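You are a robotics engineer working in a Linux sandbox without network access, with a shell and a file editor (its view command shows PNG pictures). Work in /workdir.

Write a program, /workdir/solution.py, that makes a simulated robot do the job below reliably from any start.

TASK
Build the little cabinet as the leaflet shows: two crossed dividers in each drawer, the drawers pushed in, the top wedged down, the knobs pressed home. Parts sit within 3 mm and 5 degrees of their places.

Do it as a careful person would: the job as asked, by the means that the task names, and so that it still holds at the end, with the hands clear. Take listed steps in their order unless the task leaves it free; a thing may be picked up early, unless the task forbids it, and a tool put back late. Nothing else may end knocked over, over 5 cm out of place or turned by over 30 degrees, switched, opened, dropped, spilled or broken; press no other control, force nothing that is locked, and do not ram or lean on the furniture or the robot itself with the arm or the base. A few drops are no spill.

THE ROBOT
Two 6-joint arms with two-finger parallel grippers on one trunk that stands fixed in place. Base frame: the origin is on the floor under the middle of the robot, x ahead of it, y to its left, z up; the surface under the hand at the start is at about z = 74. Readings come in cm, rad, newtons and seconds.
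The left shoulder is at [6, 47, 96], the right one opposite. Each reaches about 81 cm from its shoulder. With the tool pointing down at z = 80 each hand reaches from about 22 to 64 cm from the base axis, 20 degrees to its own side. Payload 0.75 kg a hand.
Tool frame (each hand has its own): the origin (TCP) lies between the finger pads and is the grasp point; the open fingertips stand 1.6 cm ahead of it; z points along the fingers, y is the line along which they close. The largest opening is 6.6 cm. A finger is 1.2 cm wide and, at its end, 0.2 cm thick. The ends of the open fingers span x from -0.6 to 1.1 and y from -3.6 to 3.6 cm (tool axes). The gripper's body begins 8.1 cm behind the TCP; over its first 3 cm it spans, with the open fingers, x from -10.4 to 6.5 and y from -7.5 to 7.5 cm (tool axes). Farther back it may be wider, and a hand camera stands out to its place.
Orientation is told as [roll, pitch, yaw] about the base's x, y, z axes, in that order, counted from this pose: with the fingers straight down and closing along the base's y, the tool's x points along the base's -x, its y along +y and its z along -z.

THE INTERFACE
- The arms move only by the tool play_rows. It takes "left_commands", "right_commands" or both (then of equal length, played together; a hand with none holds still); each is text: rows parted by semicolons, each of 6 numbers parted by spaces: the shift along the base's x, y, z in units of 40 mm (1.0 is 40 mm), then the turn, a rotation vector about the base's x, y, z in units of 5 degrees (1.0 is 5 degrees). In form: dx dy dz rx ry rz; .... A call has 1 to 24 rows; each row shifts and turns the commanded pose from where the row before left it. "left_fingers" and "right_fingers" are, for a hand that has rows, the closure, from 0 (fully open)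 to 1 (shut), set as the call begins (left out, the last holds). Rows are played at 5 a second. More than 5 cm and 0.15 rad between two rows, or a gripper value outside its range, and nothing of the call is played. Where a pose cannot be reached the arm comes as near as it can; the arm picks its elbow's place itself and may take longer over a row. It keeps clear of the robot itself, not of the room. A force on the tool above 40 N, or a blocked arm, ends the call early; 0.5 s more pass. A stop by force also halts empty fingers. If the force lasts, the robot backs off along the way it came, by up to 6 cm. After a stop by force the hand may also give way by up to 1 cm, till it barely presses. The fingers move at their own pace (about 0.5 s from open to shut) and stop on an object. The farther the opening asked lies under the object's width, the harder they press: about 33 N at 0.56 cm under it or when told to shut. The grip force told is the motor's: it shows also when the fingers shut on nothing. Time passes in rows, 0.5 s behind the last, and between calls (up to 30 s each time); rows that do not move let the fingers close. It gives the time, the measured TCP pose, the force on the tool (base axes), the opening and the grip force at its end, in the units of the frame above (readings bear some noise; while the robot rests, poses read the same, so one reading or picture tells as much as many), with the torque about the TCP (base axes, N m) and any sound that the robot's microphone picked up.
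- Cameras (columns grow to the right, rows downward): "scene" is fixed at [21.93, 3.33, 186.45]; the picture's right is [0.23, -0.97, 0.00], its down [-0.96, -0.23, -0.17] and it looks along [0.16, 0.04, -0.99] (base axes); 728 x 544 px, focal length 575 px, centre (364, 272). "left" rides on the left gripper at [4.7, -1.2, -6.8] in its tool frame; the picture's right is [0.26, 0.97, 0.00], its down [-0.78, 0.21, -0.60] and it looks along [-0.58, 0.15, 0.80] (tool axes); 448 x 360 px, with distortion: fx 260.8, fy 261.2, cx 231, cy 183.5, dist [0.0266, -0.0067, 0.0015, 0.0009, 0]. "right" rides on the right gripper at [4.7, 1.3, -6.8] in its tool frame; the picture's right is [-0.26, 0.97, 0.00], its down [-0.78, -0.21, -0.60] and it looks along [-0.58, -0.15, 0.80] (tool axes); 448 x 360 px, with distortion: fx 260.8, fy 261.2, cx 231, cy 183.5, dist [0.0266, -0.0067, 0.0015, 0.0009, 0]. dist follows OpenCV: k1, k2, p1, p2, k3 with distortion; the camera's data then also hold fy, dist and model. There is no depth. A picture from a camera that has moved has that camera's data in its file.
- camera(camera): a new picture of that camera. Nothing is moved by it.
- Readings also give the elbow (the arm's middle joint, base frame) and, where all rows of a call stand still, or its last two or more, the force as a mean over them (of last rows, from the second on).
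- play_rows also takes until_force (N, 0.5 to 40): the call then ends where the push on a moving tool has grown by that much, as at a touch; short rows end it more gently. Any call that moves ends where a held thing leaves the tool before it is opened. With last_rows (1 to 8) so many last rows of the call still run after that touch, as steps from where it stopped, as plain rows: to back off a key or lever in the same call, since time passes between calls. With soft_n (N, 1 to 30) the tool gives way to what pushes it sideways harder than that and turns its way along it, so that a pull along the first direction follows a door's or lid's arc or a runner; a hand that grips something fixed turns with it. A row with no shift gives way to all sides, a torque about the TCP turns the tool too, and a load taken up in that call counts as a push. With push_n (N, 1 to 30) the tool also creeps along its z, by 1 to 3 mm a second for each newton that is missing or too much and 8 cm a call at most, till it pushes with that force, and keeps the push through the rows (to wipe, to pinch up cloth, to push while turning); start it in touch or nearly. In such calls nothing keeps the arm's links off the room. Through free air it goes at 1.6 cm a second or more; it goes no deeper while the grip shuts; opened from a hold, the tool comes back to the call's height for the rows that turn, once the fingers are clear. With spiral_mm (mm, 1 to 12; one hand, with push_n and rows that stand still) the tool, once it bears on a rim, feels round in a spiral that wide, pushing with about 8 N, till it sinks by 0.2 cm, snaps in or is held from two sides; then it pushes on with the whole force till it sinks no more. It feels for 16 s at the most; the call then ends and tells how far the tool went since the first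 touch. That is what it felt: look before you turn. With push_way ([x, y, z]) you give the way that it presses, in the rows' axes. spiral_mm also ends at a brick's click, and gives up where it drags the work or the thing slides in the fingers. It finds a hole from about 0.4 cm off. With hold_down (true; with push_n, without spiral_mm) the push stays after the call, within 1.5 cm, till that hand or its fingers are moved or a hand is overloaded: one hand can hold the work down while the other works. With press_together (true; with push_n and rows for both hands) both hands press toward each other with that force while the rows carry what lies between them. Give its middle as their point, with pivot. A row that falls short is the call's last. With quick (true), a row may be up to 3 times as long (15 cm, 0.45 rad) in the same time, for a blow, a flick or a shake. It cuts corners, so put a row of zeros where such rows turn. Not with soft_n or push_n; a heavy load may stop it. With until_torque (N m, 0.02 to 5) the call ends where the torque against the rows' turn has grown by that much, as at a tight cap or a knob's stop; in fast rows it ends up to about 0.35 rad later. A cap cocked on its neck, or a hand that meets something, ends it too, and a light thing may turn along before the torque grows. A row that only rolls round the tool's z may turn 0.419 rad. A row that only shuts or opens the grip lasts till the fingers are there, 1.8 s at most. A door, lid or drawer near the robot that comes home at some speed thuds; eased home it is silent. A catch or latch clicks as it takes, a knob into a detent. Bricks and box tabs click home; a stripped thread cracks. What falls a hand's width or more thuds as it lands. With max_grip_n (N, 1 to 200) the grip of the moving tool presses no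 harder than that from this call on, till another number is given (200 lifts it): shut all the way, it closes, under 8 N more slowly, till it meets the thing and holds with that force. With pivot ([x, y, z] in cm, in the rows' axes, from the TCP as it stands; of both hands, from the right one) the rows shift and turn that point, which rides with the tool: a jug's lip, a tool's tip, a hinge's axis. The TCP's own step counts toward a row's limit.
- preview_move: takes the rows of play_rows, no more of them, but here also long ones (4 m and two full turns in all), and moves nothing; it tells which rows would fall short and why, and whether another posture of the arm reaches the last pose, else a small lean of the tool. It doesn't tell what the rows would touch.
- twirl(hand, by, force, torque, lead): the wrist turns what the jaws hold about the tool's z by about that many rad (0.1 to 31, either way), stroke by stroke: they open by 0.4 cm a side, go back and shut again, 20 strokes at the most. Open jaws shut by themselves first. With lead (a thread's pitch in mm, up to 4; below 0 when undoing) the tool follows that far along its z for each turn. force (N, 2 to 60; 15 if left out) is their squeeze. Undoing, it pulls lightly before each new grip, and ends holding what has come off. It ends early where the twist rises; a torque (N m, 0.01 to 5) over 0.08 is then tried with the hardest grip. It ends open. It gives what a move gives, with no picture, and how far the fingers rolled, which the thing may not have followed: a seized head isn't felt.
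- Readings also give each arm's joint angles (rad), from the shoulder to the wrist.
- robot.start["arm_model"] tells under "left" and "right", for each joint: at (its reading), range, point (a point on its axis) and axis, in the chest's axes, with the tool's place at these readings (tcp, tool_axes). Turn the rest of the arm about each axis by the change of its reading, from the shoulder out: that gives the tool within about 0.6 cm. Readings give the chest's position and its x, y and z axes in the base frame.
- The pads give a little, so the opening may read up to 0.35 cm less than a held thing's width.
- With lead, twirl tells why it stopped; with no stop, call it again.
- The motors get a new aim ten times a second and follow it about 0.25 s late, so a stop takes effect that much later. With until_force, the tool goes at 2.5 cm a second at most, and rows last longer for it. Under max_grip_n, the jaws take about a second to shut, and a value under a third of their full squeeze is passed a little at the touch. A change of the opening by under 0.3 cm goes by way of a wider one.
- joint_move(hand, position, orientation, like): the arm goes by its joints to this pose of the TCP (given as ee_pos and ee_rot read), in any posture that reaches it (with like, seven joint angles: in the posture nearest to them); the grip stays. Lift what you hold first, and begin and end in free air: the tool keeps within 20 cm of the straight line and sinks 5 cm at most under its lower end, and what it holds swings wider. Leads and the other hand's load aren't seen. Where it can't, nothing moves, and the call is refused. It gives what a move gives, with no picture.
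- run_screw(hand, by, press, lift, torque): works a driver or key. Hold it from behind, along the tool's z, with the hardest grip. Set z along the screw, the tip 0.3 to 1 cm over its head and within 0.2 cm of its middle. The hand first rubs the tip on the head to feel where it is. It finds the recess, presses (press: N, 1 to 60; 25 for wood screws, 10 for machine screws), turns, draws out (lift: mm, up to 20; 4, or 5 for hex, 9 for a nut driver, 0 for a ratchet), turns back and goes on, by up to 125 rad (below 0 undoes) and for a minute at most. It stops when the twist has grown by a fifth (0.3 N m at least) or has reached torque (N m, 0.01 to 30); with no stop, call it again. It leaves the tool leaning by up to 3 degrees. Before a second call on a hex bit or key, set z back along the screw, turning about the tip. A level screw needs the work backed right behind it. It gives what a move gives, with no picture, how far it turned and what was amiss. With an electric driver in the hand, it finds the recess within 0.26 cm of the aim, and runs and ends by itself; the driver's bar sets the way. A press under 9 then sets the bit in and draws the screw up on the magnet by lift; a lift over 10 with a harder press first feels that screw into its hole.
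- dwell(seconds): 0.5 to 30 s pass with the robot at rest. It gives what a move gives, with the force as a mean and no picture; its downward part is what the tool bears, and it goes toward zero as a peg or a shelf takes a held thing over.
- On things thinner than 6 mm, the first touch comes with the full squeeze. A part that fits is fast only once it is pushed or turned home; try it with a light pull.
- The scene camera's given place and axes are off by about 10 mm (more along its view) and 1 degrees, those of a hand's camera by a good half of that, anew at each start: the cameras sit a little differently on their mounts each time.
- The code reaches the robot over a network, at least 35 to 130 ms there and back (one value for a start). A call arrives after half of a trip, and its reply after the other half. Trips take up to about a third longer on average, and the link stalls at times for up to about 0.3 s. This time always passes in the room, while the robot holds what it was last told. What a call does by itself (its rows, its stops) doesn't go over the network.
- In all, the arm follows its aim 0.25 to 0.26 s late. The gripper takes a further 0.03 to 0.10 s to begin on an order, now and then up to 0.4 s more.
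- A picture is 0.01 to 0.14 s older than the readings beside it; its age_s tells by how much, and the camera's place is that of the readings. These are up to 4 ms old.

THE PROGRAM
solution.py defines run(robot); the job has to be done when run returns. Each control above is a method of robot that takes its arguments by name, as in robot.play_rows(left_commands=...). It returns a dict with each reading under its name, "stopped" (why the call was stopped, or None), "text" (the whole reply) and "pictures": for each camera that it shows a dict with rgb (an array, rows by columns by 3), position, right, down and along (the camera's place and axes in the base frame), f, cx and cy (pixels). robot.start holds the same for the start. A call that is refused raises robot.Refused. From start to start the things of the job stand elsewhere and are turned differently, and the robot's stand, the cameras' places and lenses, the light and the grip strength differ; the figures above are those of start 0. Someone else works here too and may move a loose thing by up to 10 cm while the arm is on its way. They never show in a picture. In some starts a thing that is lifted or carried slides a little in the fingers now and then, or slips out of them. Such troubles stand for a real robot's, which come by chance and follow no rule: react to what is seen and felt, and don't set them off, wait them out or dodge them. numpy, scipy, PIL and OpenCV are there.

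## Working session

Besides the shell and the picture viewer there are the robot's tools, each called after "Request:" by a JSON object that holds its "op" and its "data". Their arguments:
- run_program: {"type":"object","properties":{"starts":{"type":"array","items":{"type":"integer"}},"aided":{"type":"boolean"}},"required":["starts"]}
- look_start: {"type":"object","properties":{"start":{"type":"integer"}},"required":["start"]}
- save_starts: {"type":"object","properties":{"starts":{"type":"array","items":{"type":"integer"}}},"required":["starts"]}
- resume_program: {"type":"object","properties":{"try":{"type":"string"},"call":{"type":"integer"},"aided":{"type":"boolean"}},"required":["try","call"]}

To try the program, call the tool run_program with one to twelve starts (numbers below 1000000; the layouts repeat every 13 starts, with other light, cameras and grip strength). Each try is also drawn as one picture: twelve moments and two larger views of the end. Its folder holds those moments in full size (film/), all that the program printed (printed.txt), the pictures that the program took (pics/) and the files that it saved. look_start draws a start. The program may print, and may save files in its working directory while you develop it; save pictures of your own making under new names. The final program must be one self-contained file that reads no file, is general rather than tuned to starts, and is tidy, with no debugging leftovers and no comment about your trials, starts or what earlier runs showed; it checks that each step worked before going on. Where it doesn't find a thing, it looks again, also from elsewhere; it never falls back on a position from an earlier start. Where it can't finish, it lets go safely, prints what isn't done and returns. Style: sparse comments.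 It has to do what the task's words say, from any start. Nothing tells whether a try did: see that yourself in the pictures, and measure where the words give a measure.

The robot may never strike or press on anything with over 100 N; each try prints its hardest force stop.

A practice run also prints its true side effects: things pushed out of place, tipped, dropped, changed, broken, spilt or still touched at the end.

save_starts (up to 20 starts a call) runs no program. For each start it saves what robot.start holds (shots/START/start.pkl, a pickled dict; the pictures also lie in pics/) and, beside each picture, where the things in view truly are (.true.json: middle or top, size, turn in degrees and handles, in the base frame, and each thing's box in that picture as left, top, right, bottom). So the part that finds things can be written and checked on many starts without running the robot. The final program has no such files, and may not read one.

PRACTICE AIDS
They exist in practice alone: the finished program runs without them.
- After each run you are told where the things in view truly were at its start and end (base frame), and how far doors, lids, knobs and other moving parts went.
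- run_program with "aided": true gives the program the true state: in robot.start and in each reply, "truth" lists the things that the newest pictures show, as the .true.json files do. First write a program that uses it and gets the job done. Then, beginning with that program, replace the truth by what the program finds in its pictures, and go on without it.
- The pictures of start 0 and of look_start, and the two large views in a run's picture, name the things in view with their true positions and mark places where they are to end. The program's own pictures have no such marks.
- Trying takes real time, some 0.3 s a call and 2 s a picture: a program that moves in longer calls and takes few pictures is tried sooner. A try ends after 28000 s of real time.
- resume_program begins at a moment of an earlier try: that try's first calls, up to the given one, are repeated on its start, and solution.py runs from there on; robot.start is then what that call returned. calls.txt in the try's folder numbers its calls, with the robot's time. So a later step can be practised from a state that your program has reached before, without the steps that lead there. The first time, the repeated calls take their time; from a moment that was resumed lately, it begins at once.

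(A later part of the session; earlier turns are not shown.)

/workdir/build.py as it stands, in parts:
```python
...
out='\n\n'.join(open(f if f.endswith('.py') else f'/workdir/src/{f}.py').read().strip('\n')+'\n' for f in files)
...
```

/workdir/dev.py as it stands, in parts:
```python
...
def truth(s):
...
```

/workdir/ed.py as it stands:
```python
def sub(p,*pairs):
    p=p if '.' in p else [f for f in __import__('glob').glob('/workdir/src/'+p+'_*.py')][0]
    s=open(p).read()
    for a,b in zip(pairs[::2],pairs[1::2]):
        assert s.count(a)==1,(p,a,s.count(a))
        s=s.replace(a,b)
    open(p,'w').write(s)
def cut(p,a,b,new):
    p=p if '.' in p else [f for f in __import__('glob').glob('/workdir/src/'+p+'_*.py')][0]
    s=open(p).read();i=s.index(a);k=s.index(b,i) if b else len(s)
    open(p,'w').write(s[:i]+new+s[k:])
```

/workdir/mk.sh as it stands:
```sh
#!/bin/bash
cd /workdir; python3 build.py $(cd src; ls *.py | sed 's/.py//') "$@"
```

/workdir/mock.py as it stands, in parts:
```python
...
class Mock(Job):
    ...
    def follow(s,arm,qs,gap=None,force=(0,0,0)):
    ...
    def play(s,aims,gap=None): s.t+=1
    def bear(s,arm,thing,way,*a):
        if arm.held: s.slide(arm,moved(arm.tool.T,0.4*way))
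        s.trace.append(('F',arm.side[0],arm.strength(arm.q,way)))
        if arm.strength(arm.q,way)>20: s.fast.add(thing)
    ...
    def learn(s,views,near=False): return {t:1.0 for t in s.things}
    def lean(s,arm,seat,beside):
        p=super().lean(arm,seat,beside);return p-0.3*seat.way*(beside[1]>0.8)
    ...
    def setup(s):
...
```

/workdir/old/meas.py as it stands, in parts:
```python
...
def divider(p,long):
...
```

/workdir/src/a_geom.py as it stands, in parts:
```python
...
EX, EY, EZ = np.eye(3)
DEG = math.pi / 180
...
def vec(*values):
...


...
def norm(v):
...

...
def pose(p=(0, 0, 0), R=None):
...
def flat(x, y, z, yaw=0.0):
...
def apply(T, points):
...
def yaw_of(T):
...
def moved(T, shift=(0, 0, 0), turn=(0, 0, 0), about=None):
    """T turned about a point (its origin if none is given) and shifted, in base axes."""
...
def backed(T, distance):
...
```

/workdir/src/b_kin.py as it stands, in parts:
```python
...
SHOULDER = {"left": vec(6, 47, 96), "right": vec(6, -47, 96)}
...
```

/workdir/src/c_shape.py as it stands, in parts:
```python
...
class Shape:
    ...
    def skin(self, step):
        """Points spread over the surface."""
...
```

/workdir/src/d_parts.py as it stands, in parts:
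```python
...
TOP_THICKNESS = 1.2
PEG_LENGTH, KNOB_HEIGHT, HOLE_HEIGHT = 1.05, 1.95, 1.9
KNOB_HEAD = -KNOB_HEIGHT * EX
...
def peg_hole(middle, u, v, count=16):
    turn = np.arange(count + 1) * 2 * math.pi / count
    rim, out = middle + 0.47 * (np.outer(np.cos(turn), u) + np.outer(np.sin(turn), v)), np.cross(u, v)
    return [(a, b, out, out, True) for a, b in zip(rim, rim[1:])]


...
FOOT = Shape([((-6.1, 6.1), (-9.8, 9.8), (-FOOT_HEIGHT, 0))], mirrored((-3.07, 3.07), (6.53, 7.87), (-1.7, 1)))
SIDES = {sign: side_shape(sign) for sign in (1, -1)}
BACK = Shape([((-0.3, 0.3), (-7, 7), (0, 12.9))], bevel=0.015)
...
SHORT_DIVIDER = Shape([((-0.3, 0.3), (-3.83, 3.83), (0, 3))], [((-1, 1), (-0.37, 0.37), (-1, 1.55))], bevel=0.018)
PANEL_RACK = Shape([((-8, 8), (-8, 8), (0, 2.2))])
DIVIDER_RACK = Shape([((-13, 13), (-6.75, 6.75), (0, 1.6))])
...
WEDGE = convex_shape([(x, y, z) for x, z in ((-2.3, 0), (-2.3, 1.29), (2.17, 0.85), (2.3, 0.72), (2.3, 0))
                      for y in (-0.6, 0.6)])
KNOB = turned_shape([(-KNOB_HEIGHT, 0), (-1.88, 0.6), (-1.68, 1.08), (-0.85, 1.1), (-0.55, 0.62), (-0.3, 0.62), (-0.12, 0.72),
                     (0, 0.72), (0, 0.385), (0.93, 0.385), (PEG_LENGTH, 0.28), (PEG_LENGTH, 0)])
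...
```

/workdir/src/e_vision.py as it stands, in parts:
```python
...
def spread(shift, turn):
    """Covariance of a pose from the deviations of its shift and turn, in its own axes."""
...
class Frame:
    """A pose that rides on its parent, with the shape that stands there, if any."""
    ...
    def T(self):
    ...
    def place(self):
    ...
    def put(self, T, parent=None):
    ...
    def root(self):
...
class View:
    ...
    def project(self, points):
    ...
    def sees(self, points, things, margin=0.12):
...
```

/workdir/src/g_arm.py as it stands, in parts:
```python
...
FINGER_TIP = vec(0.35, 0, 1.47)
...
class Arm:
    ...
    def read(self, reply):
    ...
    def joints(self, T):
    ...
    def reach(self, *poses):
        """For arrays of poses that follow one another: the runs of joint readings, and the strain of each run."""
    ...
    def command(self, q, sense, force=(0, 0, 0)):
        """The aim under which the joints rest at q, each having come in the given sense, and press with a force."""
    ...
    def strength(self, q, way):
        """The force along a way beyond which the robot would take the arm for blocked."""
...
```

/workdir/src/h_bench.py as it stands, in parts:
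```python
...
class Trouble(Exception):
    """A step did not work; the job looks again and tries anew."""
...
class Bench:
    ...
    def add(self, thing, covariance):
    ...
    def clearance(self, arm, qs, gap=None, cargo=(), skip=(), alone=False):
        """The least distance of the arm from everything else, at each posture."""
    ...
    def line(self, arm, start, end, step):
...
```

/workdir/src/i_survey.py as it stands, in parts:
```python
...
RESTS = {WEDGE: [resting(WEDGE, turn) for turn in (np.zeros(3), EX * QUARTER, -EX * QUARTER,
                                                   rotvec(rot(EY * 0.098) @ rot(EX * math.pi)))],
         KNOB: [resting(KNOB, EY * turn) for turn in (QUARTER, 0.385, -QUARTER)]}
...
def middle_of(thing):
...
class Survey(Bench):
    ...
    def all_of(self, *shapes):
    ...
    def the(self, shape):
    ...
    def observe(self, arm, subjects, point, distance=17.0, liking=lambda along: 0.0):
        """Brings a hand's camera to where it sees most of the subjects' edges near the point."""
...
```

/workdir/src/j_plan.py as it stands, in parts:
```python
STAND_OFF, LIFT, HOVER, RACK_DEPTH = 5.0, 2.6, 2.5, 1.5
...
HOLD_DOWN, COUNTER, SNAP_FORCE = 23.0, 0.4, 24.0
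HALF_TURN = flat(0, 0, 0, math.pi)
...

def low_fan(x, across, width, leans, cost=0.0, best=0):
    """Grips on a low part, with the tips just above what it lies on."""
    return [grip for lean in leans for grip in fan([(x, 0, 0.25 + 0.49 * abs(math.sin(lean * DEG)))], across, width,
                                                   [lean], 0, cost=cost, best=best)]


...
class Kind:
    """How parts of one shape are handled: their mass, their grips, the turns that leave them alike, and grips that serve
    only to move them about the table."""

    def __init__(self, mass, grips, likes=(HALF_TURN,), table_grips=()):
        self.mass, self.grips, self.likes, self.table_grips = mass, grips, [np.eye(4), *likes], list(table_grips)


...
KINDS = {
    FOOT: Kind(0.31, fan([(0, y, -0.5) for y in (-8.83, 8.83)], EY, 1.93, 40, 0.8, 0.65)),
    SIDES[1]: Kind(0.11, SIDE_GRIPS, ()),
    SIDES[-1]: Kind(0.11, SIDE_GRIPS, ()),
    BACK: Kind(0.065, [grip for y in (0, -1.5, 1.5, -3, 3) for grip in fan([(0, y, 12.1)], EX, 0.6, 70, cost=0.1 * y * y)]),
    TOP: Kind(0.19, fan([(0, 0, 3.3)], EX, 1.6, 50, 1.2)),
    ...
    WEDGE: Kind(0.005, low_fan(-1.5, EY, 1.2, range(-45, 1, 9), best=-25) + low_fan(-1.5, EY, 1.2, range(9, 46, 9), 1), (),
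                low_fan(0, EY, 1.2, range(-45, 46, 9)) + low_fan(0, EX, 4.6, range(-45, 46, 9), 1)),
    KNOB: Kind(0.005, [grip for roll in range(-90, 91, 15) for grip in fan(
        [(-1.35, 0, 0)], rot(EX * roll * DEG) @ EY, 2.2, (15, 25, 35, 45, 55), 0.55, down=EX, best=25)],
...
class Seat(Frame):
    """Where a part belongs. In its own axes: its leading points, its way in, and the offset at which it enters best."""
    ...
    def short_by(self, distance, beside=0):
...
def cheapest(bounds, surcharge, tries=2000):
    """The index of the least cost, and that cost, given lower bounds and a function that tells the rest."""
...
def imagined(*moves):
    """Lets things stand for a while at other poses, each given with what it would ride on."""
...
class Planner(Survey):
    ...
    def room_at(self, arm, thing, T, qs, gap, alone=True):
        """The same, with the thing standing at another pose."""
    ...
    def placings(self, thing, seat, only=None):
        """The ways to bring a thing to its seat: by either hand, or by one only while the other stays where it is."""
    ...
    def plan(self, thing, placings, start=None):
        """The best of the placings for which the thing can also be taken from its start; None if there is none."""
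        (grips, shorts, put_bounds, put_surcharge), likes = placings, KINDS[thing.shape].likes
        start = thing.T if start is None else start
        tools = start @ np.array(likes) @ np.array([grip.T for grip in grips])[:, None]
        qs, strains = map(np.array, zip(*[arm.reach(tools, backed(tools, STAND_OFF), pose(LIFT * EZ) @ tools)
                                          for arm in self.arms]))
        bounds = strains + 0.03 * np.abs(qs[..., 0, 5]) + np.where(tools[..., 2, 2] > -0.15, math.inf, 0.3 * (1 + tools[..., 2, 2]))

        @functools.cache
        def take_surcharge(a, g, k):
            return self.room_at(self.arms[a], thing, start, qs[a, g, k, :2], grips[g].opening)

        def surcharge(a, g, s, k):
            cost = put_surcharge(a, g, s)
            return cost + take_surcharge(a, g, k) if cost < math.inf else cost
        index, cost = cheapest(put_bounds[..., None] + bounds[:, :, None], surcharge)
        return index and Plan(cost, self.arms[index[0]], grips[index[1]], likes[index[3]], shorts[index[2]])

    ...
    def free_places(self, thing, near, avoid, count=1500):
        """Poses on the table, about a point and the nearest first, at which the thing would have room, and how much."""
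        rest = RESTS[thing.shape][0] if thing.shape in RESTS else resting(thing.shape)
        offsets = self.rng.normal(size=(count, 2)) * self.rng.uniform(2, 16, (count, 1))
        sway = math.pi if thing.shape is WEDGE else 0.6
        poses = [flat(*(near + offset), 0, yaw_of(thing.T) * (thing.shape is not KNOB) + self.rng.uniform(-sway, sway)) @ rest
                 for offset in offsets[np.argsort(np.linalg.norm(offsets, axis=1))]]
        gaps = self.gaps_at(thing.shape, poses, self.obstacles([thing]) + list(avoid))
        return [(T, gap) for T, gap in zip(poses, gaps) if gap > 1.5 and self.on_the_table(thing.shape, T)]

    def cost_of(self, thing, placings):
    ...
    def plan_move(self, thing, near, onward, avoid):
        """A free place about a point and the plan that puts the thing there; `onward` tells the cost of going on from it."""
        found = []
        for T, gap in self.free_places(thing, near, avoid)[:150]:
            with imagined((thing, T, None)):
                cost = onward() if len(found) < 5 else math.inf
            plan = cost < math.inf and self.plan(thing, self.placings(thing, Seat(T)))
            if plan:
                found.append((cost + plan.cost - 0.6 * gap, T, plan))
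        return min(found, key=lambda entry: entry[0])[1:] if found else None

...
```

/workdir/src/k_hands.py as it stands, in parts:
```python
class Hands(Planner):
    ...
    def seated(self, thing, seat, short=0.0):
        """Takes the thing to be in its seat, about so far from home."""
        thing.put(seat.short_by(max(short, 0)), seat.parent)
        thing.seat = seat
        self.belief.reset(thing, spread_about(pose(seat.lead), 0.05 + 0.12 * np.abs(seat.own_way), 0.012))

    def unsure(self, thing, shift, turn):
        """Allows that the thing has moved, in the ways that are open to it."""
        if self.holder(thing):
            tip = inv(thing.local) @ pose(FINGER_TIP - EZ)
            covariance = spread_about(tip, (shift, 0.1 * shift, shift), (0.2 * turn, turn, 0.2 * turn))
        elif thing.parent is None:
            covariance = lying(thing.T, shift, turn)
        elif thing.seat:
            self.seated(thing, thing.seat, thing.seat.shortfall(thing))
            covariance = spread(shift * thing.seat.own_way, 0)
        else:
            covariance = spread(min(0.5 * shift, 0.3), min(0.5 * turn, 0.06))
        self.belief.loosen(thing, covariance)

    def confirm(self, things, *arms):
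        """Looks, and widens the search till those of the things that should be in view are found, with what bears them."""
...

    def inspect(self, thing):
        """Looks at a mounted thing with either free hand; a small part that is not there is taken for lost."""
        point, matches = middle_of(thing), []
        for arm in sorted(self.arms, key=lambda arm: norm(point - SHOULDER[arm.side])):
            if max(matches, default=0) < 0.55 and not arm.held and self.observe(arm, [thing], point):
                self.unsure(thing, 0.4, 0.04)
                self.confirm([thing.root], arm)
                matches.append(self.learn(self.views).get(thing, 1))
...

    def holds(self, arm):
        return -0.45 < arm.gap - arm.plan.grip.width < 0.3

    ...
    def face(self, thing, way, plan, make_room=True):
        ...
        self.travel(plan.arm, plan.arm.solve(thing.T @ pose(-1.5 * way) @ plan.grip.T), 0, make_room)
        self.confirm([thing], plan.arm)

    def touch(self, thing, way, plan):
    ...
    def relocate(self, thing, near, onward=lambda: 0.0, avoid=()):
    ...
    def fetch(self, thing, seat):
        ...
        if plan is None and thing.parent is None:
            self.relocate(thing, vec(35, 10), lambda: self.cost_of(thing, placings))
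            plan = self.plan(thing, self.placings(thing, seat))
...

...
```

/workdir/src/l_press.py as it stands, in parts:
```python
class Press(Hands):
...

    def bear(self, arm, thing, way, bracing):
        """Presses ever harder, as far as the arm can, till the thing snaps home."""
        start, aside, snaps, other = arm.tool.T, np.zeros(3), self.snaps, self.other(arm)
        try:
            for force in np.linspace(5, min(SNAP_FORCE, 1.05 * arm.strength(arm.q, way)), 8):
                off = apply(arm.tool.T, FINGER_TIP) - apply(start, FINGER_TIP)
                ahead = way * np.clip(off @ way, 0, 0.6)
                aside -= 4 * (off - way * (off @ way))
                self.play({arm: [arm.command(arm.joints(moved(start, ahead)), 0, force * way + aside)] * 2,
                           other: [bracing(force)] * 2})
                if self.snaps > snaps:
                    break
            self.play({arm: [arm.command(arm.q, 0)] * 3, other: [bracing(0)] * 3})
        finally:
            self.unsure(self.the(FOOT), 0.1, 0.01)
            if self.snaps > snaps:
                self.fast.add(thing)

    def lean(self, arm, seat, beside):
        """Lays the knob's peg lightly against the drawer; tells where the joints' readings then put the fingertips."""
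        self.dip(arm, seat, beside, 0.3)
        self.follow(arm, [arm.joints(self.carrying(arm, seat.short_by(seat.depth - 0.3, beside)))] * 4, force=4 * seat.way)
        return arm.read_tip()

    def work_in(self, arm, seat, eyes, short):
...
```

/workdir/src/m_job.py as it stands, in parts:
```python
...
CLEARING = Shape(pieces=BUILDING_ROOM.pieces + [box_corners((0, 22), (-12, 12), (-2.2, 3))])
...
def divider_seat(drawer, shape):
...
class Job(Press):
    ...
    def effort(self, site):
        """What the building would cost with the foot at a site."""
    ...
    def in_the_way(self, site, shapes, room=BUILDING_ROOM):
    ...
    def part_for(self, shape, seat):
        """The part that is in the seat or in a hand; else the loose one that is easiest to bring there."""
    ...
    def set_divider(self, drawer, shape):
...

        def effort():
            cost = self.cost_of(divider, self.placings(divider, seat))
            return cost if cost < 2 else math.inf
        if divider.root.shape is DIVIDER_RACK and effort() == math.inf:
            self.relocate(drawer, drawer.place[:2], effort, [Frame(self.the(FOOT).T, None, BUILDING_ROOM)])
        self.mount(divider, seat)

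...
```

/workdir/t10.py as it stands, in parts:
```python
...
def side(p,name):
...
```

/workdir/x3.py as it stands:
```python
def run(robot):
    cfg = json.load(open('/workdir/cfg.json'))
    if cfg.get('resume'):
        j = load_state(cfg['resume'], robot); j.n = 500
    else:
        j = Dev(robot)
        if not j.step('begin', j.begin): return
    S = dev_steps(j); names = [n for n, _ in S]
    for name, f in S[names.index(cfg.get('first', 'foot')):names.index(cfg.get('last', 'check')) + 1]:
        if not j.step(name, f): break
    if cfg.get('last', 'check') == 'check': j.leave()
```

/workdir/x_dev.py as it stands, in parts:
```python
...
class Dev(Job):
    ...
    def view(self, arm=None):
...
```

View /workdir/v/a.png

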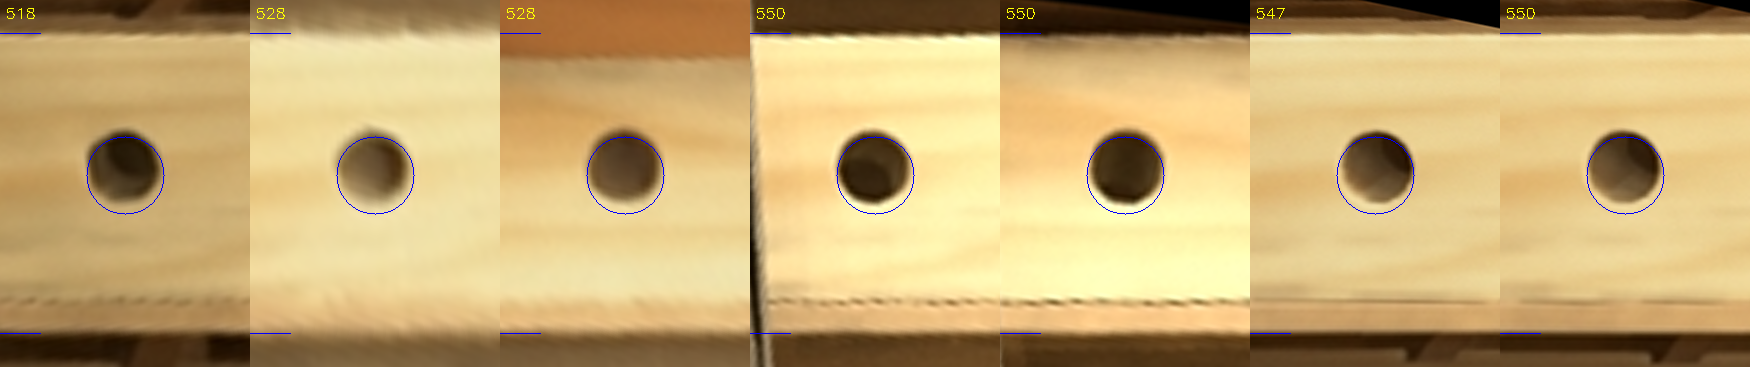

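```bash
cd /workdir && cat > e3.py <<'EOF'
from ed import *
sub('d','1.05, 1.95, 1.9','1.05, 1.95, 2.0','middle + 0.47 *','middle + 0.44 *')
sub('k','''        thing.put(seat.short_by(max(short, 0)), seat.parent)
''','''        thing.put(seat.short_by(np.clip(short, 0, 0.8 * seat.depth)), seat.parent)
''','''0.05 + 0.12 * np.abs(seat.own_way), 0.012))''','''0.05 + 0.12 * np.abs(seat.own_way),
                                              0.06 if seat.tight else 0.012))''',
'''            covariance = spread(shift * thing.seat.own_way, 0)
''','''            covariance = spread(min(shift, 0.25 * thing.seat.depth) * thing.seat.own_way, 0)
''','''        self.confirm([thing], plan.arm)
''','''        self.confirm([thing.root], plan.arm)
''')
cut('k','    def inspect(','    def holds(','''    def shows_dark(self, thing, view):
        """Whether the view is as dark as a wedge or a knob where the thing should be."""
        points = apply(thing.T, 0.4 * thing.shape.middle + 0.6 * thing.shape.skin(0.4))
        points = points[view.sees(points, [other for other in self.things if other is not thing])]
        columns, rows = view.project(points).astype(int).T
        return len(points) > 10 and np.median(view.image[rows, columns, 0]) < 80

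    def inspect(self, thing):
        """Looks at a mounted thing with either free hand; a small part that is not there is taken for lost."""
        point, small, missed = middle_of(thing), thing.shape in RESTS, False
        for arm in sorted(self.arms, key=lambda arm: norm(point - SHOULDER[arm.side])):
            if not arm.held and self.observe(arm, [thing], point):
                self.confirm([thing.root], arm)
                self.unsure(thing, 0.4, 0.04)
                if self.learn(self.views).get(thing, 0) > 0.55 or (small and self.shows_dark(thing, self.views[0])):
                    return
                missed = True
        if missed:
            if small and thing not in self.fast:
                self.things.remove(thing)
            raise Trouble(f"the {thing.name} is not in its place")

''')
cut('l','    def bear(','    def lean(','''    def bear(self, arm, thing, way, bracing):
        """Presses ever harder, as far as the arm can, till the thing snaps home."""
        start, aside, snaps, other = arm.tool.T, np.zeros(3), self.snaps, self.other(arm)

        def strayed():
            return apply(arm.tool.T, FINGER_TIP) - apply(start, FINGER_TIP)

        def in_line():
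            return arm.joints(moved(start, way * np.clip(strayed() @ way, 0, 0.6)))
        try:
            for force in np.linspace(5, min(SNAP_FORCE, 1.05 * arm.strength(arm.q, way)), 8):
                aside -= 4 * (strayed() - way * (strayed() @ way))
                self.play({arm: [arm.command(in_line(), 0, force * way + aside)] * 2, other: [bracing(force)] * 2})
                if self.snaps > snaps or norm(strayed()) > 1.1:
                    break
            self.play({arm: [arm.command(arm.q, 0)] * 3, other: [bracing(0)] * 3})
            if arm.held:
                self.follow(arm, [in_line()] * 2, force=2 * way)
        finally:
            self.unsure(self.the(FOOT), 0.1, 0.01)
            if self.snaps > snaps:
                self.fast.add(thing)

''')
EOF
python3 e3.py && ./mk.sh x_dev.py x3.py && cat > t34.py <<'EOF'
exec(open('/workdir/mock.py').read().split("if __name__")[0])
def takes(m,thing):
    kind=KINDS[thing.shape];grips=kind.grips+kind.table_grips;out=[]
    tools=thing.T@np.array(kind.likes)@np.array([g.T for g in grips])[:,None]
    for arm in m.arms:
        qs,s=arm.reach(tools,backed(tools,STAND_OFF),pose(LIFT*EZ)@tools)
        s=np.where(tools[...,2,2]>-0.15,math.inf,s)
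        idx,c=cheapest(s,lambda g,k:m.room_at(arm,thing,thing.T,qs[g,k,:2],grips[g].opening),150)
        out.append('%s %d/%.1f'%(arm.side[0],np.isfinite(s).sum(),c))
    return ' '.join(out)
for n in range(13):
    m=Mock(n);m.setup()
    print(n,'rack',m.the(PANEL_RACK).place[:2].round(),'foot',m.the(FOOT).place[:2].round(),' | '.join('%s(%.0f,%.0f,%.0f) %s'%(t.name[0],*t.place[:2],yaw_of(t.T)/DEG if t.shape is WEDGE else 0,takes(m,t)) for t in m.all_of(WEDGE,KNOB)))
EOF
python3 t34.py
```

```text
2619 lines
0 rack [ 51. -14.] foot [51.  8.] w(47,-38,174) l 0/inf r 62/0.7 | w(54,-30,119) l 0/inf r 58/0.8 | k(51,-24,0) l 0/inf r 2171/0.1 | k(36,-42,0) l 0/inf r 2691/0.1 | k(40,13,0) l 2379/0.2 r 286/0.8
1 rack [ 56. -18.] foot [42.  2.] w(31,-32,-16) l 0/inf r 63/0.7 | w(51,-44,-23) l 0/inf r 61/0.8 | k(72,-22,0) l 0/inf r 195/inf | k(49,-30,0) l 0/inf r 2457/0.1 | k(44,-42,0) l 0/inf r 2756/0.1
2 rack [ 51. -14.] foot [45.  7.] w(62,-24,-163) l 0/inf r 11/inf | w(63,11,119) l 9/1.3 r 0/inf | k(45,-24,0) l 0/inf r 2496/inf | k(60,-33,0) l 0/inf r 1690/0.1 | k(51,-42,0) l 0/inf r 2535/0.1
3 rack [ 51. -18.] foot [46.  4.] w(30,-48,164) l 0/inf r 42/0.7 | w(54,-38,-88) l 0/inf r 56/0.8 | k(66,-10,0) l 0/inf r 143/inf | k(39,-39,0) l 0/inf r 2756/0.1 | k(61,-32,0) l 0/inf r 1547/0.4
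4 rack [ 51. -14.] foot [42.  8.] w(57,4,-173) l 3/1.6 r 0/inf | w(66,-19,50) l 0/inf r 14/inf | k(48,-33,0) l 0/inf r 2600/0.1 | k(72,-30,0) l 0/inf r 338/0.6 | k(35,-37,0) l 0/inf r 2691/0.1
5 rack [ 51. -14.] foot [41.  9.] w(59,6,-38) l 4/1.1 r 0/inf | w(63,-5,-1) l 0/inf r 0/inf | k(65,-20,0) l 0/inf r 702/inf | k(56,-23,0) l 0/inf r 1664/inf | k(50,-24,0) l 0/inf r 2249/0.1
6 rack [ 46. -18.] foot [46.  2.] w(25,-44,66) l 0/inf r 53/0.8 | w(44,-44,-86) l 0/inf r 52/0.7 | k(62,-38,0) l 0/inf r 1599/0.1 | k(38,-41,0) l 0/inf r 2743/0.1 | k(34,-48,0) l 0/inf r 2548/0.1
7 rack [ 56. -18.] foot [39.  2.] w(44,-46,149) l 0/inf r 66/0.7 | w(58,-31,-129) l 0/inf r 44/0.8 | k(69,-33,0) l 0/inf r 676/0.5 | k(62,-42,0) l 0/inf r 1599/0.1 | k(49,-48,0) l 0/inf r 2626/0.1
8 rack [ 46. -18.] foot [49.  0.] w(24,-45,115) l 0/inf r 48/0.8 | w(40,-44,-82) l 0/inf r 51/0.7 | k(31,-52,0) l 0/inf r 2418/0.1 | k(24,-3,0) l 1937/0.3 r 2379/0.4 | k(36,-47,0) l 0/inf r 2639/0.1
9 rack [ 46. -18.] foot [36.  4.] w(33,-48,-175) l 0/inf r 38/0.7 | w(46,-49,-171) l 0/inf r 53/0.7 | k(64,-29,0) l 0/inf r 1079/0.3 | k(43,-33,0) l 0/inf r 2730/0.2 | k(55,-40,0) l 0/inf r 2262/0.2
10 rack [ 51. -14.] foot [50.  5.] w(28,-33,-54) l 0/inf r 51/0.7 | w(50,-31,104) l 0/inf r 52/0.8 | k(32,-40,0) l 0/inf r 2483/0.1 | k(38,-43,0) l 0/inf r 2743/0.1 | k(63,-15,0) l 0/inf r 598/inf
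11 rack [51. -8.] foot [40. 12.] w(56,-22,165) l 0/inf r 40/0.8 | w(56,13,-161) l 28/1.0 r 0/inf | k(50,-24,0) l 0/inf r 2223/0.1 | k(42,-33,0) l 0/inf r 2756/0.1 | k(35,-34,0) l 0/inf r 2730/0.1
12 rack [56. -8.] foot [58. 12.] w(48,-33,7) l 0/inf r 52/0.8 | w(68,-20,33) l 0/inf r 12/1.1 | k(60,-25,0) l 0/inf r 1417/0.2 | k(35,-32,0) l 0/inf r 2743/0.1 | k(55,-35,0) l 0/inf r 2158/0.2
```

```bash
cd /workdir && cat > t35.py <<'EOF'
exec(open('/workdir/mock.py').read().split("if __name__")[0])
m=Mock(5);m.setup();w=m.all_of(WEDGE)[1];print(w.T.round(2),[t for t in truth(5) if 'wedge' in t['name']])
print(start(5)['arm_model']['right']['joints'][3] if 'joints' in start(5)['arm_model']['right'] else start(5)['arm_model']['right'])
for x in (-1.5,):
  for g in low_fan(x,EY,1.2,(-45,-50,-55)):
    T=w.T@g.T;q=m.right.joints(T);print(q.round(2),m.right.joints(pose(LIFT*EZ)@T).round(2),m.clearance(m.right,[q],g.opening,skip=m.all_of(BACK,*SIDES.values())+[w]).round(2))
EOF
python3 t35.py
```

```text
[[ 1.    0.02  0.   63.2 ]
 [-0.02  1.    0.   -4.7 ]
 [ 0.    0.    1.   74.  ]
 [ 0.    0.    0.    1.  ]] [{'name': 'tusk wedge', 'centre': [59.3, 5.8, 74.6], 'size': [4.6, 1.2, 1.3], 'yaw': 142.0, 'tilt': 0, 'foot_top_z': [74.0, 75.3]}, {'name': 'tusk wedge', 'centre': [63.2, -4.7, 74.6], 'size': [4.6, 1.2, 1.3], 'yaw': 179.0, 'tilt': 0, 'foot_top_z': [74.0, 75.3]}]
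{'at': [-0.47578, 0.03002, 0.0, 1.58668, -0.00192, 1.55264, -0.47264], 'range': [[-3.05433, 3.05433], [-1.81514, 1.22173], [0.0, 0.0], [0.03491, 3.10669], [-3.05433, 3.05433], [-1.8326, 2.19911], [-3.05433, 3.05433]], 'point': [[6.0, -47.0, -4.81], [6.0, -47.0, 0.0], [6.0, -47.0, 0.0], [12.09, -50.14, 29.81], [29.85, -59.29, 28.89], [38.73, -63.86, 28.43], [38.46, -63.75, 17.96]], 'axis': [[0.0, 0.0, 1.0], [0.458, 0.8889, 0.0], [0.0, 0.0, 0.0], [0.458, 0.8889, 0.0], [0.888, -0.4575, -0.0458], [0.4579, 0.889, -0.0018], [-0.0255, 0.011, -0.9996]], 'slides': [False, False, False, False, False, False, False], 'tcp': [38.23, -63.64, 8.47], 'tool_axes': [[-0.9997, 0.0038, 0.0247], [0.0041, 0.9999, 0.0109], [-0.0247, 0.011, -0.9996]]}
[ 0.81  1.27  0.61 -0.78  0.83  1.24] [ 0.81  1.21  0.65 -0.76  0.85  1.21] [-0.79]
[ 0.81  1.26  0.66 -0.8   0.81 -1.87] [ 0.81  1.2   0.69 -0.78  0.83 -1.89] [-1.32]
[ 0.82  1.24  0.71 -0.96  0.77  1.42] [ 0.82  1.18  0.75 -0.93  0.79  1.38] [-1.37]
[ 0.83  1.24  0.74 -0.98  0.76 -1.69] [ 0.83  1.18  0.78 -0.96  0.78 -1.72] [-1.86]
[ 0.84  1.24  0.78 -1.14  0.75  1.59] [ 0.84  1.17  0.82 -1.12  0.76  1.56] [-0.82]
[ 0.84  1.24  0.8  -1.16  0.74 -1.52] [ 0.84  1.17  0.84 -1.14  0.76 -1.55] [-3.07]
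```

```bash
cd /workdir && cat > e4.py <<'EOF'
from ed import *
sub('j','''def low_fan(x, across, width, leans, cost=0.0, best=0):''','''def low_fan(x, across, width, leans, cost=0.0, best=0, spare=1.6):''',
'[lean], 0, cost=cost, best=best)]','[lean], 0, spare, cost, best=best)]',
'''    """How parts of one shape are handled: their mass, their grips, the turns that leave them alike, and grips that serve
    only to move them about the table."""

    def __init__(self, mass, grips, likes=(HALF_TURN,), table_grips=()):
        self.mass, self.grips, self.likes, self.table_grips = mass, grips, [np.eye(4), *likes], list(table_grips)
''','''    """How parts of one shape are handled: their mass, their grips, the turns that leave them alike, grips that serve
    only to move them about the table, and angles by which the closing fingers can turn them into line."""

    def __init__(self, mass, grips, likes=(HALF_TURN,), table_grips=(), skews=()):
        self.mass, self.grips, self.table_grips = mass, grips, list(table_grips)
        self.likes = np.array([np.eye(4), *likes, *[flat(0, 0, 0, skew * DEG) for skew in skews]])
        self.like_costs = vec(0, *[0] * len(likes), *[3 + abs(skew) / 10 for skew in skews])
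''',
'''                low_fan(0, EY, 1.2, range(-45, 46, 9)) + low_fan(0, EX, 4.6, range(-45, 46, 9), 1)),
''','''                low_fan(0, EY, 1.2, range(-45, 46, 9)) + low_fan(0, EY, 1.2, range(-45, 46, 9), 0.2, spare=2.8)
                + low_fan(0, EX, 4.6, range(-45, 46, 9), 1), (-35, -25, -15, 15, 25, 35)),
''',
'''        (grips, shorts, put_bounds, put_surcharge), likes = placings, KINDS[thing.shape].likes
''','''        (grips, shorts, put_bounds, put_surcharge), kind = placings, KINDS[thing.shape]
''','start @ np.array(likes) @','start @ kind.likes @',
'''        bounds = strains + 0.03 * np.abs(qs[..., 0, 5]) + np.where(tools[..., 2, 2] > -0.15, math.inf, 0.3 * (1 + tools[..., 2, 2]))
''','''        bounds = (strains + kind.like_costs + 0.03 * np.abs(qs[..., 0, 5])
                  + np.where(tools[..., 2, 2] > -0.15, math.inf, 0.3 * (1 + tools[..., 2, 2])))
''','grips[index[1]], likes[index[3]]','grips[index[1]], kind.likes[index[3]]',
'self.rng.uniform(2, 16, (count, 1))','self.rng.uniform(2, 24, (count, 1))',
'''        found = []
        for T, gap in self.free_places(thing, near, avoid)[:150]:
''','''        found, places = [], self.free_places(thing, near, avoid)
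        for T, gap in places[::1 + len(places) // 200]:
''')
sub('k','self.relocate(thing, vec(35, 10), lambda','self.relocate(thing, vec(35, 0), lambda')
sub('m','''        def effort():
            cost = self.cost_of(divider, self.placings(divider, seat))
            return cost if cost < 2 else math.inf
        if divider.root.shape is DIVIDER_RACK and effort() == math.inf:
''','''        def effort():
            cost = max(self.cost_of(one, self.placings(one, divider_seat(drawer, one.shape))) for one in both)
            return cost if cost < 2 else math.inf
        both = [divider, self.part_for(SHORT_DIVIDER, divider_seat(drawer, SHORT_DIVIDER))]
        if divider.root.shape is DIVIDER_RACK and effort() == math.inf:
''')
EOF
python3 e4.py && cat > mall.sh <<'EOF'
#!/bin/bash
cd /workdir; echo "$@" | tr ' ' '\n' | xargs -P 2 -I{} sh -c 'timeout 500 python3 -u mock.py {} > v/mock{}.txt 2>&1'
for n in "$@"; do grep '!!\|Error' v/mock$n.txt; tail -n 1 v/mock$n.txt | sed 's/longd:l0.. short:l0.. //g' | cut -c1-420; done
EOF
chmod +x mall.sh; ./mall.sh 2 4 5 12
```

```text
2 site [44.  7.] 0 sim 935 cpu 99 wedge:l3.4 foot:l1.2 lefts:l1.8 right:r0.7 back:r2.2 back:l1.1 longd:l1.2 short:l1.1 drawe:l2.9 pushd:l1.0 drawe:l1.6 pushd:l0.7 drawe:l0.5 top:r1.0 wedge:l3.9 pushw:l1.3 wedge:r8.3 wedge:r1.7 knob:r2.9 pusht:l0.5 F:r16.7 pushk:l1.2 pusht:r3.0 F:l23.3 knob:r2.5 pusht:l1.8 F:r15.4 pushk:l1.0 pusht:r3.0 F:l23.3 knob:r2.0 pusht:l0.6 F:r16.5 pushk:l0.9 pusht:r3.0 F:l23.5
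  !! wedge-1 no grip brings the wedge to its place
4 site [42.  8.] 0 sim 575 cpu 70 foot:l1.2 lefts:l1.8 right:r0.6 back:r2.2 back:l0.7 longd:l1.0 short:l0.9 drawe:l2.9 pushd:l2.0 drawe:l1.6 pushd:l0.9 drawe:l0.5 top:r0.9 wedge:r3.8 wedge:l2.1
  !! wedge1 no grip brings the wedge to its place
5 site [42.  8.] 0 sim 519 cpu 67 foot:l1.2 lefts:l1.8 right:r0.6 back:r2.2 back:l0.7 longd:l1.0 short:l0.9 drawe:l2.9 pushd:l2.0 drawe:l1.6 pushd:l0.8 drawe:l0.5 top:r1.0
12 site [42. 12.] -10 sim 933 cpu 82 foot:l1.4 lefts:l2.4 right:r1.0 back:r2.3 back:l0.6 drawe:l0.7 longd:l1.5 short:l1.3 drawe:l2.9 pushd:l2.0 drawe:l1.5 pushd:l0.8 drawe:l0.6 top:r1.9 wedge:r2.5 wedge:l1.7 wedge:r2.1 knob:r0.6 knob:l2.5 pusht:r4.8 F:l33.1 knob:r3.7 pusht:l0.5 F:r12.8 pushk:l1.1 pusht:r4.9 F:l33.1 knob:r3.1 pusht:l0.5 F:r12.9 pushk:l0.8 pusht:r4.6 F:l33.3
```

```bash
cd /workdir && cat > t35.py <<'EOF'
exec(open('/workdir/mock.py').read().split("if __name__")[0])
for n in (4,5):
  m=Mock(n);m.setup();site=flat(42,8,76.2)
  for w in m.in_the_way(site,RESTS,CLEARING):
    print(n,w.name,w.place)
    kind=KINDS[w.shape];grips=kind.grips+kind.table_grips
    tools=w.T@kind.likes@np.array([g.T for g in grips])[:,None]
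    for arm in m.arms:
        qs,s=arm.reach(tools,backed(tools,STAND_OFF),pose(LIFT*EZ)@tools)
        for g,k in zip(*np.nonzero(np.isfinite(s))):
            c=m.room_at(arm,w,w.T,qs[g,k,:2],grips[g].opening)
            with imagined(*[(t,moved(t.T,-50*EZ),None) for t in m.all_of(BACK,*SIDES.values())]): c2=m.clearance(arm,qs[g,k,:2],grips[g].opening,alone=True).min()
            if c2>-0.2: print('  ',arm.side,g,k,apply(grips[g].T,FINGER_TIP).round(1),grips[g].T[:3,2].round(2),grips[g].T[:3,0].round(1),'strain %.1f room %.1f %.2f'%(s[g,k],c,c2))
    P=m.free_places(w,vec(34,-14),[Frame(site,None,CLEARING)]);print(len(P),'places',sum(m.plan(w,m.placings(w,Seat(T))) is not None for T,_ in P[::10]))
EOF
python3 t35.py | head -70
```

```text
4 wedge [56.9  3.7 74. ]
   left 16 1 [-1.5  0.   0.5] [-0.45  0.   -0.89] [-0.9  0.   0.5] strain 1.4 room inf -0.07
   left 19 1 [-1.5  0.   0.5] [-0.59  0.   -0.81] [ 0.8  0.  -0.6] strain 0.5 room inf -0.08
   left 19 2 [-1.5  0.   0.5] [-0.59  0.   -0.81] [ 0.8  0.  -0.6] strain 0.7 room inf 0.01
   left 19 3 [-1.5  0.   0.5] [-0.59  0.   -0.81] [ 0.8  0.  -0.6] strain 1.0 room 0.7 0.25
   left 21 1 [-1.5  0.   0.6] [-0.71  0.   -0.71] [ 0.7  0.  -0.7] strain 0.6 room inf -0.11
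   left 38 1 [0.  0.  0.5] [-0.45  0.   -0.89] [-0.9  0.   0.5] strain 0.7 room inf 0.01
   left 38 2 [0.  0.  0.5] [-0.45  0.   -0.89] [-0.9  0.   0.5] strain 0.7 room 0.7 0.25
   left 38 3 [0.  0.  0.5] [-0.45  0.   -0.89] [-0.9  0.   0.5] strain 1.2 room 0.7 0.25
   left 39 1 [0.  0.  0.5] [-0.45  0.   -0.89] [ 0.9  0.  -0.5] strain 0.7 room 0.7 0.25
   left 39 2 [0.  0.  0.5] [-0.45  0.   -0.89] [ 0.9  0.  -0.5] strain 0.9 room 0.7 0.25
   left 41 1 [0.  0.  0.5] [-0.59  0.   -0.81] [ 0.8  0.  -0.6] strain 0.4 room 0.7 0.25
   left 41 2 [0.  0.  0.5] [-0.59  0.   -0.81] [ 0.8  0.  -0.6] strain 0.4 room 0.7 0.25
   left 41 3 [0.  0.  0.5] [-0.59  0.   -0.81] [ 0.8  0.  -0.6] strain 0.6 room 0.7 0.25
   left 60 1 [0.  0.  0.5] [-0.45  0.   -0.89] [-0.9  0.   0.5] strain 0.7 room 0.7 0.25
   left 60 2 [0.  0.  0.5] [-0.45  0.   -0.89] [-0.9  0.   0.5] strain 0.7 room 0.7 0.25
   left 60 3 [0.  0.  0.5] [-0.45  0.   -0.89] [-0.9  0.   0.5] strain 1.2 room 0.7 0.25
   left 61 1 [0.  0.  0.5] [-0.45  0.   -0.89] [ 0.9  0.  -0.5] strain 0.7 room 0.7 0.25
   left 61 2 [0.  0.  0.5] [-0.45  0.   -0.89] [ 0.9  0.  -0.5] strain 0.9 room 0.7 0.25
   left 63 1 [0.  0.  0.5] [-0.59  0.   -0.81] [ 0.8  0.  -0.6] strain 0.4 room 0.7 0.25
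   left 63 2 [0.  0.  0.5] [-0.59  0.   -0.81] [ 0.8  0.  -0.6] strain 0.4 room 0.7 0.25
   left 63 3 [0.  0.  0.5] [-0.59  0.   -0.81] [ 0.8  0.  -0.6] strain 0.6 room 0.7 0.25
   left 82 4 [0.  0.  0.5] [ 0.    0.45 -0.89] [-0.   0.9  0.5] strain 0.9 room 0.7 0.25
   left 82 5 [0.  0.  0.5] [ 0.    0.45 -0.89] [-0.   0.9  0.5] strain 0.7 room 0.7 0.25
   left 82 6 [0.  0.  0.5] [ 0.    0.45 -0.89] [-0.   0.9  0.5] strain 1.0 room 0.7 0.25
   left 83 4 [0.  0.  0.5] [ 0.    0.45 -0.89] [ 0.  -0.9 -0.5] strain 1.2 room 0.7 0.25
   left 83 5 [0.  0.  0.5] [ 0.    0.45 -0.89] [ 0.  -0.9 -0.5] strain 0.8 room 0.7 0.25
   left 83 6 [0.  0.  0.5] [ 0.    0.45 -0.89] [ 0.  -0.9 -0.5] strain 0.6 room 0.7 0.25
   left 84 0 [0.  0.  0.5] [ 0.    0.59 -0.81] [-0.   0.8  0.6] strain 1.1 room 0.7 0.25
   left 84 4 [0.  0.  0.5] [ 0.    0.59 -0.81] [-0.   0.8  0.6] strain 0.4 room 0.7 0.25
   left 85 4 [0.  0.  0.5] [ 0.    0.59 -0.81] [ 0.  -0.8 -0.6] strain 0.5 room 0.7 0.25
   left 85 5 [0.  0.  0.5] [ 0.    0.59 -0.81] [ 0.  -0.8 -0.6] strain 0.4 room 0.7 0.25
   left 85 6 [0.  0.  0.5] [ 0.    0.59 -0.81] [ 0.  -0.8 -0.6] strain 0.4 room 0.7 0.25
   left 87 0 [0.  0.  0.6] [ 0.    0.71 -0.71] [ 0.  -0.7 -0.7] strain 0.8 room 0.7 0.25
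   right 43 6 [0.  0.  0.6] [-0.71  0.   -0.71] [ 0.7  0.  -0.7] strain 1.1 room inf 0.23
   right 65 6 [0.  0.  0.6] [-0.71  0.   -0.71] [ 0.7  0.  -0.7] strain 1.1 room inf 0.23
58 places 0
5 wedge [59.3  5.8 74. ]
   left 0 1 [-1.5  0.   0.6] [ 0.71  0.   -0.71] [-0.7  0.  -0.7] strain 0.4 room inf -0.12
   left 0 2 [-1.5  0.   0.6] [ 0.71  0.   -0.71] [-0.7  0.  -0.7] strain 0.3 room inf -0.03
   left 0 3 [-1.5  0.   0.6] [ 0.71  0.   -0.71] [-0.7  0.  -0.7] strain 0.5 room inf 0.02
   left 2 0 [-1.5  0.   0.5] [ 0.59  0.   -0.81] [-0.8  0.  -0.6] strain 0.4 room 0.7 0.25
   left 2 1 [-1.5  0.   0.5] [ 0.59  0.   -0.81] [-0.8  0.  -0.6] strain 0.6 room inf -0.09
   left 2 2 [-1.5  0.   0.5] [ 0.59  0.   -0.81] [-0.8  0.  -0.6] strain 0.4 room inf 0.01
   left 2 3 [-1.5  0.   0.5] [ 0.59  0.   -0.81] [-0.8  0.  -0.6] strain 0.3 room 0.7 0.25
   left 2 4 [-1.5  0.   0.5] [ 0.59  0.   -0.81] [-0.8  0.  -0.6] strain 0.3 room 0.7 0.25
   left 2 5 [-1.5  0.   0.5] [ 0.59  0.   -0.81] [-0.8  0.  -0.6] strain 0.3 room inf 0.01
   left 2 6 [-1.5  0.   0.5] [ 0.59  0.   -0.81] [-0.8  0.  -0.6] strain 0.5 room inf -0.09
   left 4 0 [-1.5  0.   0.5] [ 0.45  0.   -0.89] [-0.9  0.  -0.5] strain 0.4 room 0.7 0.25
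   left 4 2 [-1.5  0.   0.5] [ 0.45  0.   -0.89] [-0.9  0.  -0.5] strain 0.7 room inf 0.02
   left 4 3 [-1.5  0.   0.5] [ 0.45  0.   -0.89] [-0.9  0.  -0.5] strain 0.5 room 0.7 0.25
   left 4 4 [-1.5  0.   0.5] [ 0.45  0.   -0.89] [-0.9  0.  -0.5] strain 0.5 room 0.7 0.25
   left 4 5 [-1.5  0.   0.5] [ 0.45  0.   -0.89] [-0.9  0.  -0.5] strain 0.7 room inf 0.02
   left 4 6 [-1.5  0.   0.5] [ 0.45  0.   -0.89] [-0.9  0.  -0.5] strain 1.2 room inf -0.07
   left 5 1 [-1.5  0.   0.5] [ 0.45  0.   -0.89] [ 0.9 -0.   0.5] strain 1.0 room inf -0.06
   left 5 2 [-1.5  0.   0.5] [ 0.45  0.   -0.89] [ 0.9 -0.   0.5] strain 0.6 room inf -0.01
   left 5 3 [-1.5  0.   0.5] [ 0.45  0.   -0.89] [ 0.9 -0.   0.5] strain 0.5 room 0.8 0.24
   left 5 4 [-1.5  0.   0.5] [ 0.45  0.   -0.89] [ 0.9 -0.   0.5] strain 0.5 room 0.8 0.24
   left 5 5 [-1.5  0.   0.5] [ 0.45  0.   -0.89] [ 0.9 -0.   0.5] strain 0.6 room inf -0.01
   left 5 6 [-1.5  0.   0.5] [ 0.45  0.   -0.89] [ 0.9 -0.   0.5] strain 1.0 room inf -0.06
   left 22 1 [0.  0.  0.6] [ 0.71  0.   -0.71] [-0.7  0.  -0.7] strain 0.6 room inf -0.04
   left 22 2 [0.  0.  0.6] [ 0.71  0.   -0.71] [-0.7  0.  -0.7] strain 0.4 room 1.2 0.12
   left 22 3 [0.  0.  0.6] [ 0.71  0.   -0.71] [-0.7  0.  -0.7] strain 0.5 room 0.7 0.25
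   left 24 0 [0.  0.  0.5] [ 0.59  0.   -0.81] [-0.8  0.  -0.6] strain 0.4 room 0.7 0.25
   left 24 1 [0.  0.  0.5] [ 0.59  0.   -0.81] [-0.8  0.  -0.6] strain 0.9 room inf 0.03
   left 24 2 [0.  0.  0.5] [ 0.59  0.   -0.81] [-0.8  0.  -0.6] strain 0.5 room 1.0 0.17
   left 24 3 [0.  0.  0.5] [ 0.59  0.   -0.81] [-0.8  0.  -0.6] strain 0.4 room 0.7 0.25
   left 24 4 [0.  0.  0.5] [ 0.59  0.   -0.81] [-0.8  0.  -0.6] strain 0.4 room 0.7 0.25
   left 24 5 [0.  0.  0.5] [ 0.59  0.   -0.81] [-0.8  0.  -0.6] strain 0.5 room 1.0 0.17
   left 24 6 [0.  0.  0.5] [ 0.59  0.   -0.81] [-0.8  0.  -0.6] strain 0.9 room inf 0.03Exception ignored on flushing sys.stdout:
BrokenPipeError: [Errno 32] Broken pipe
```

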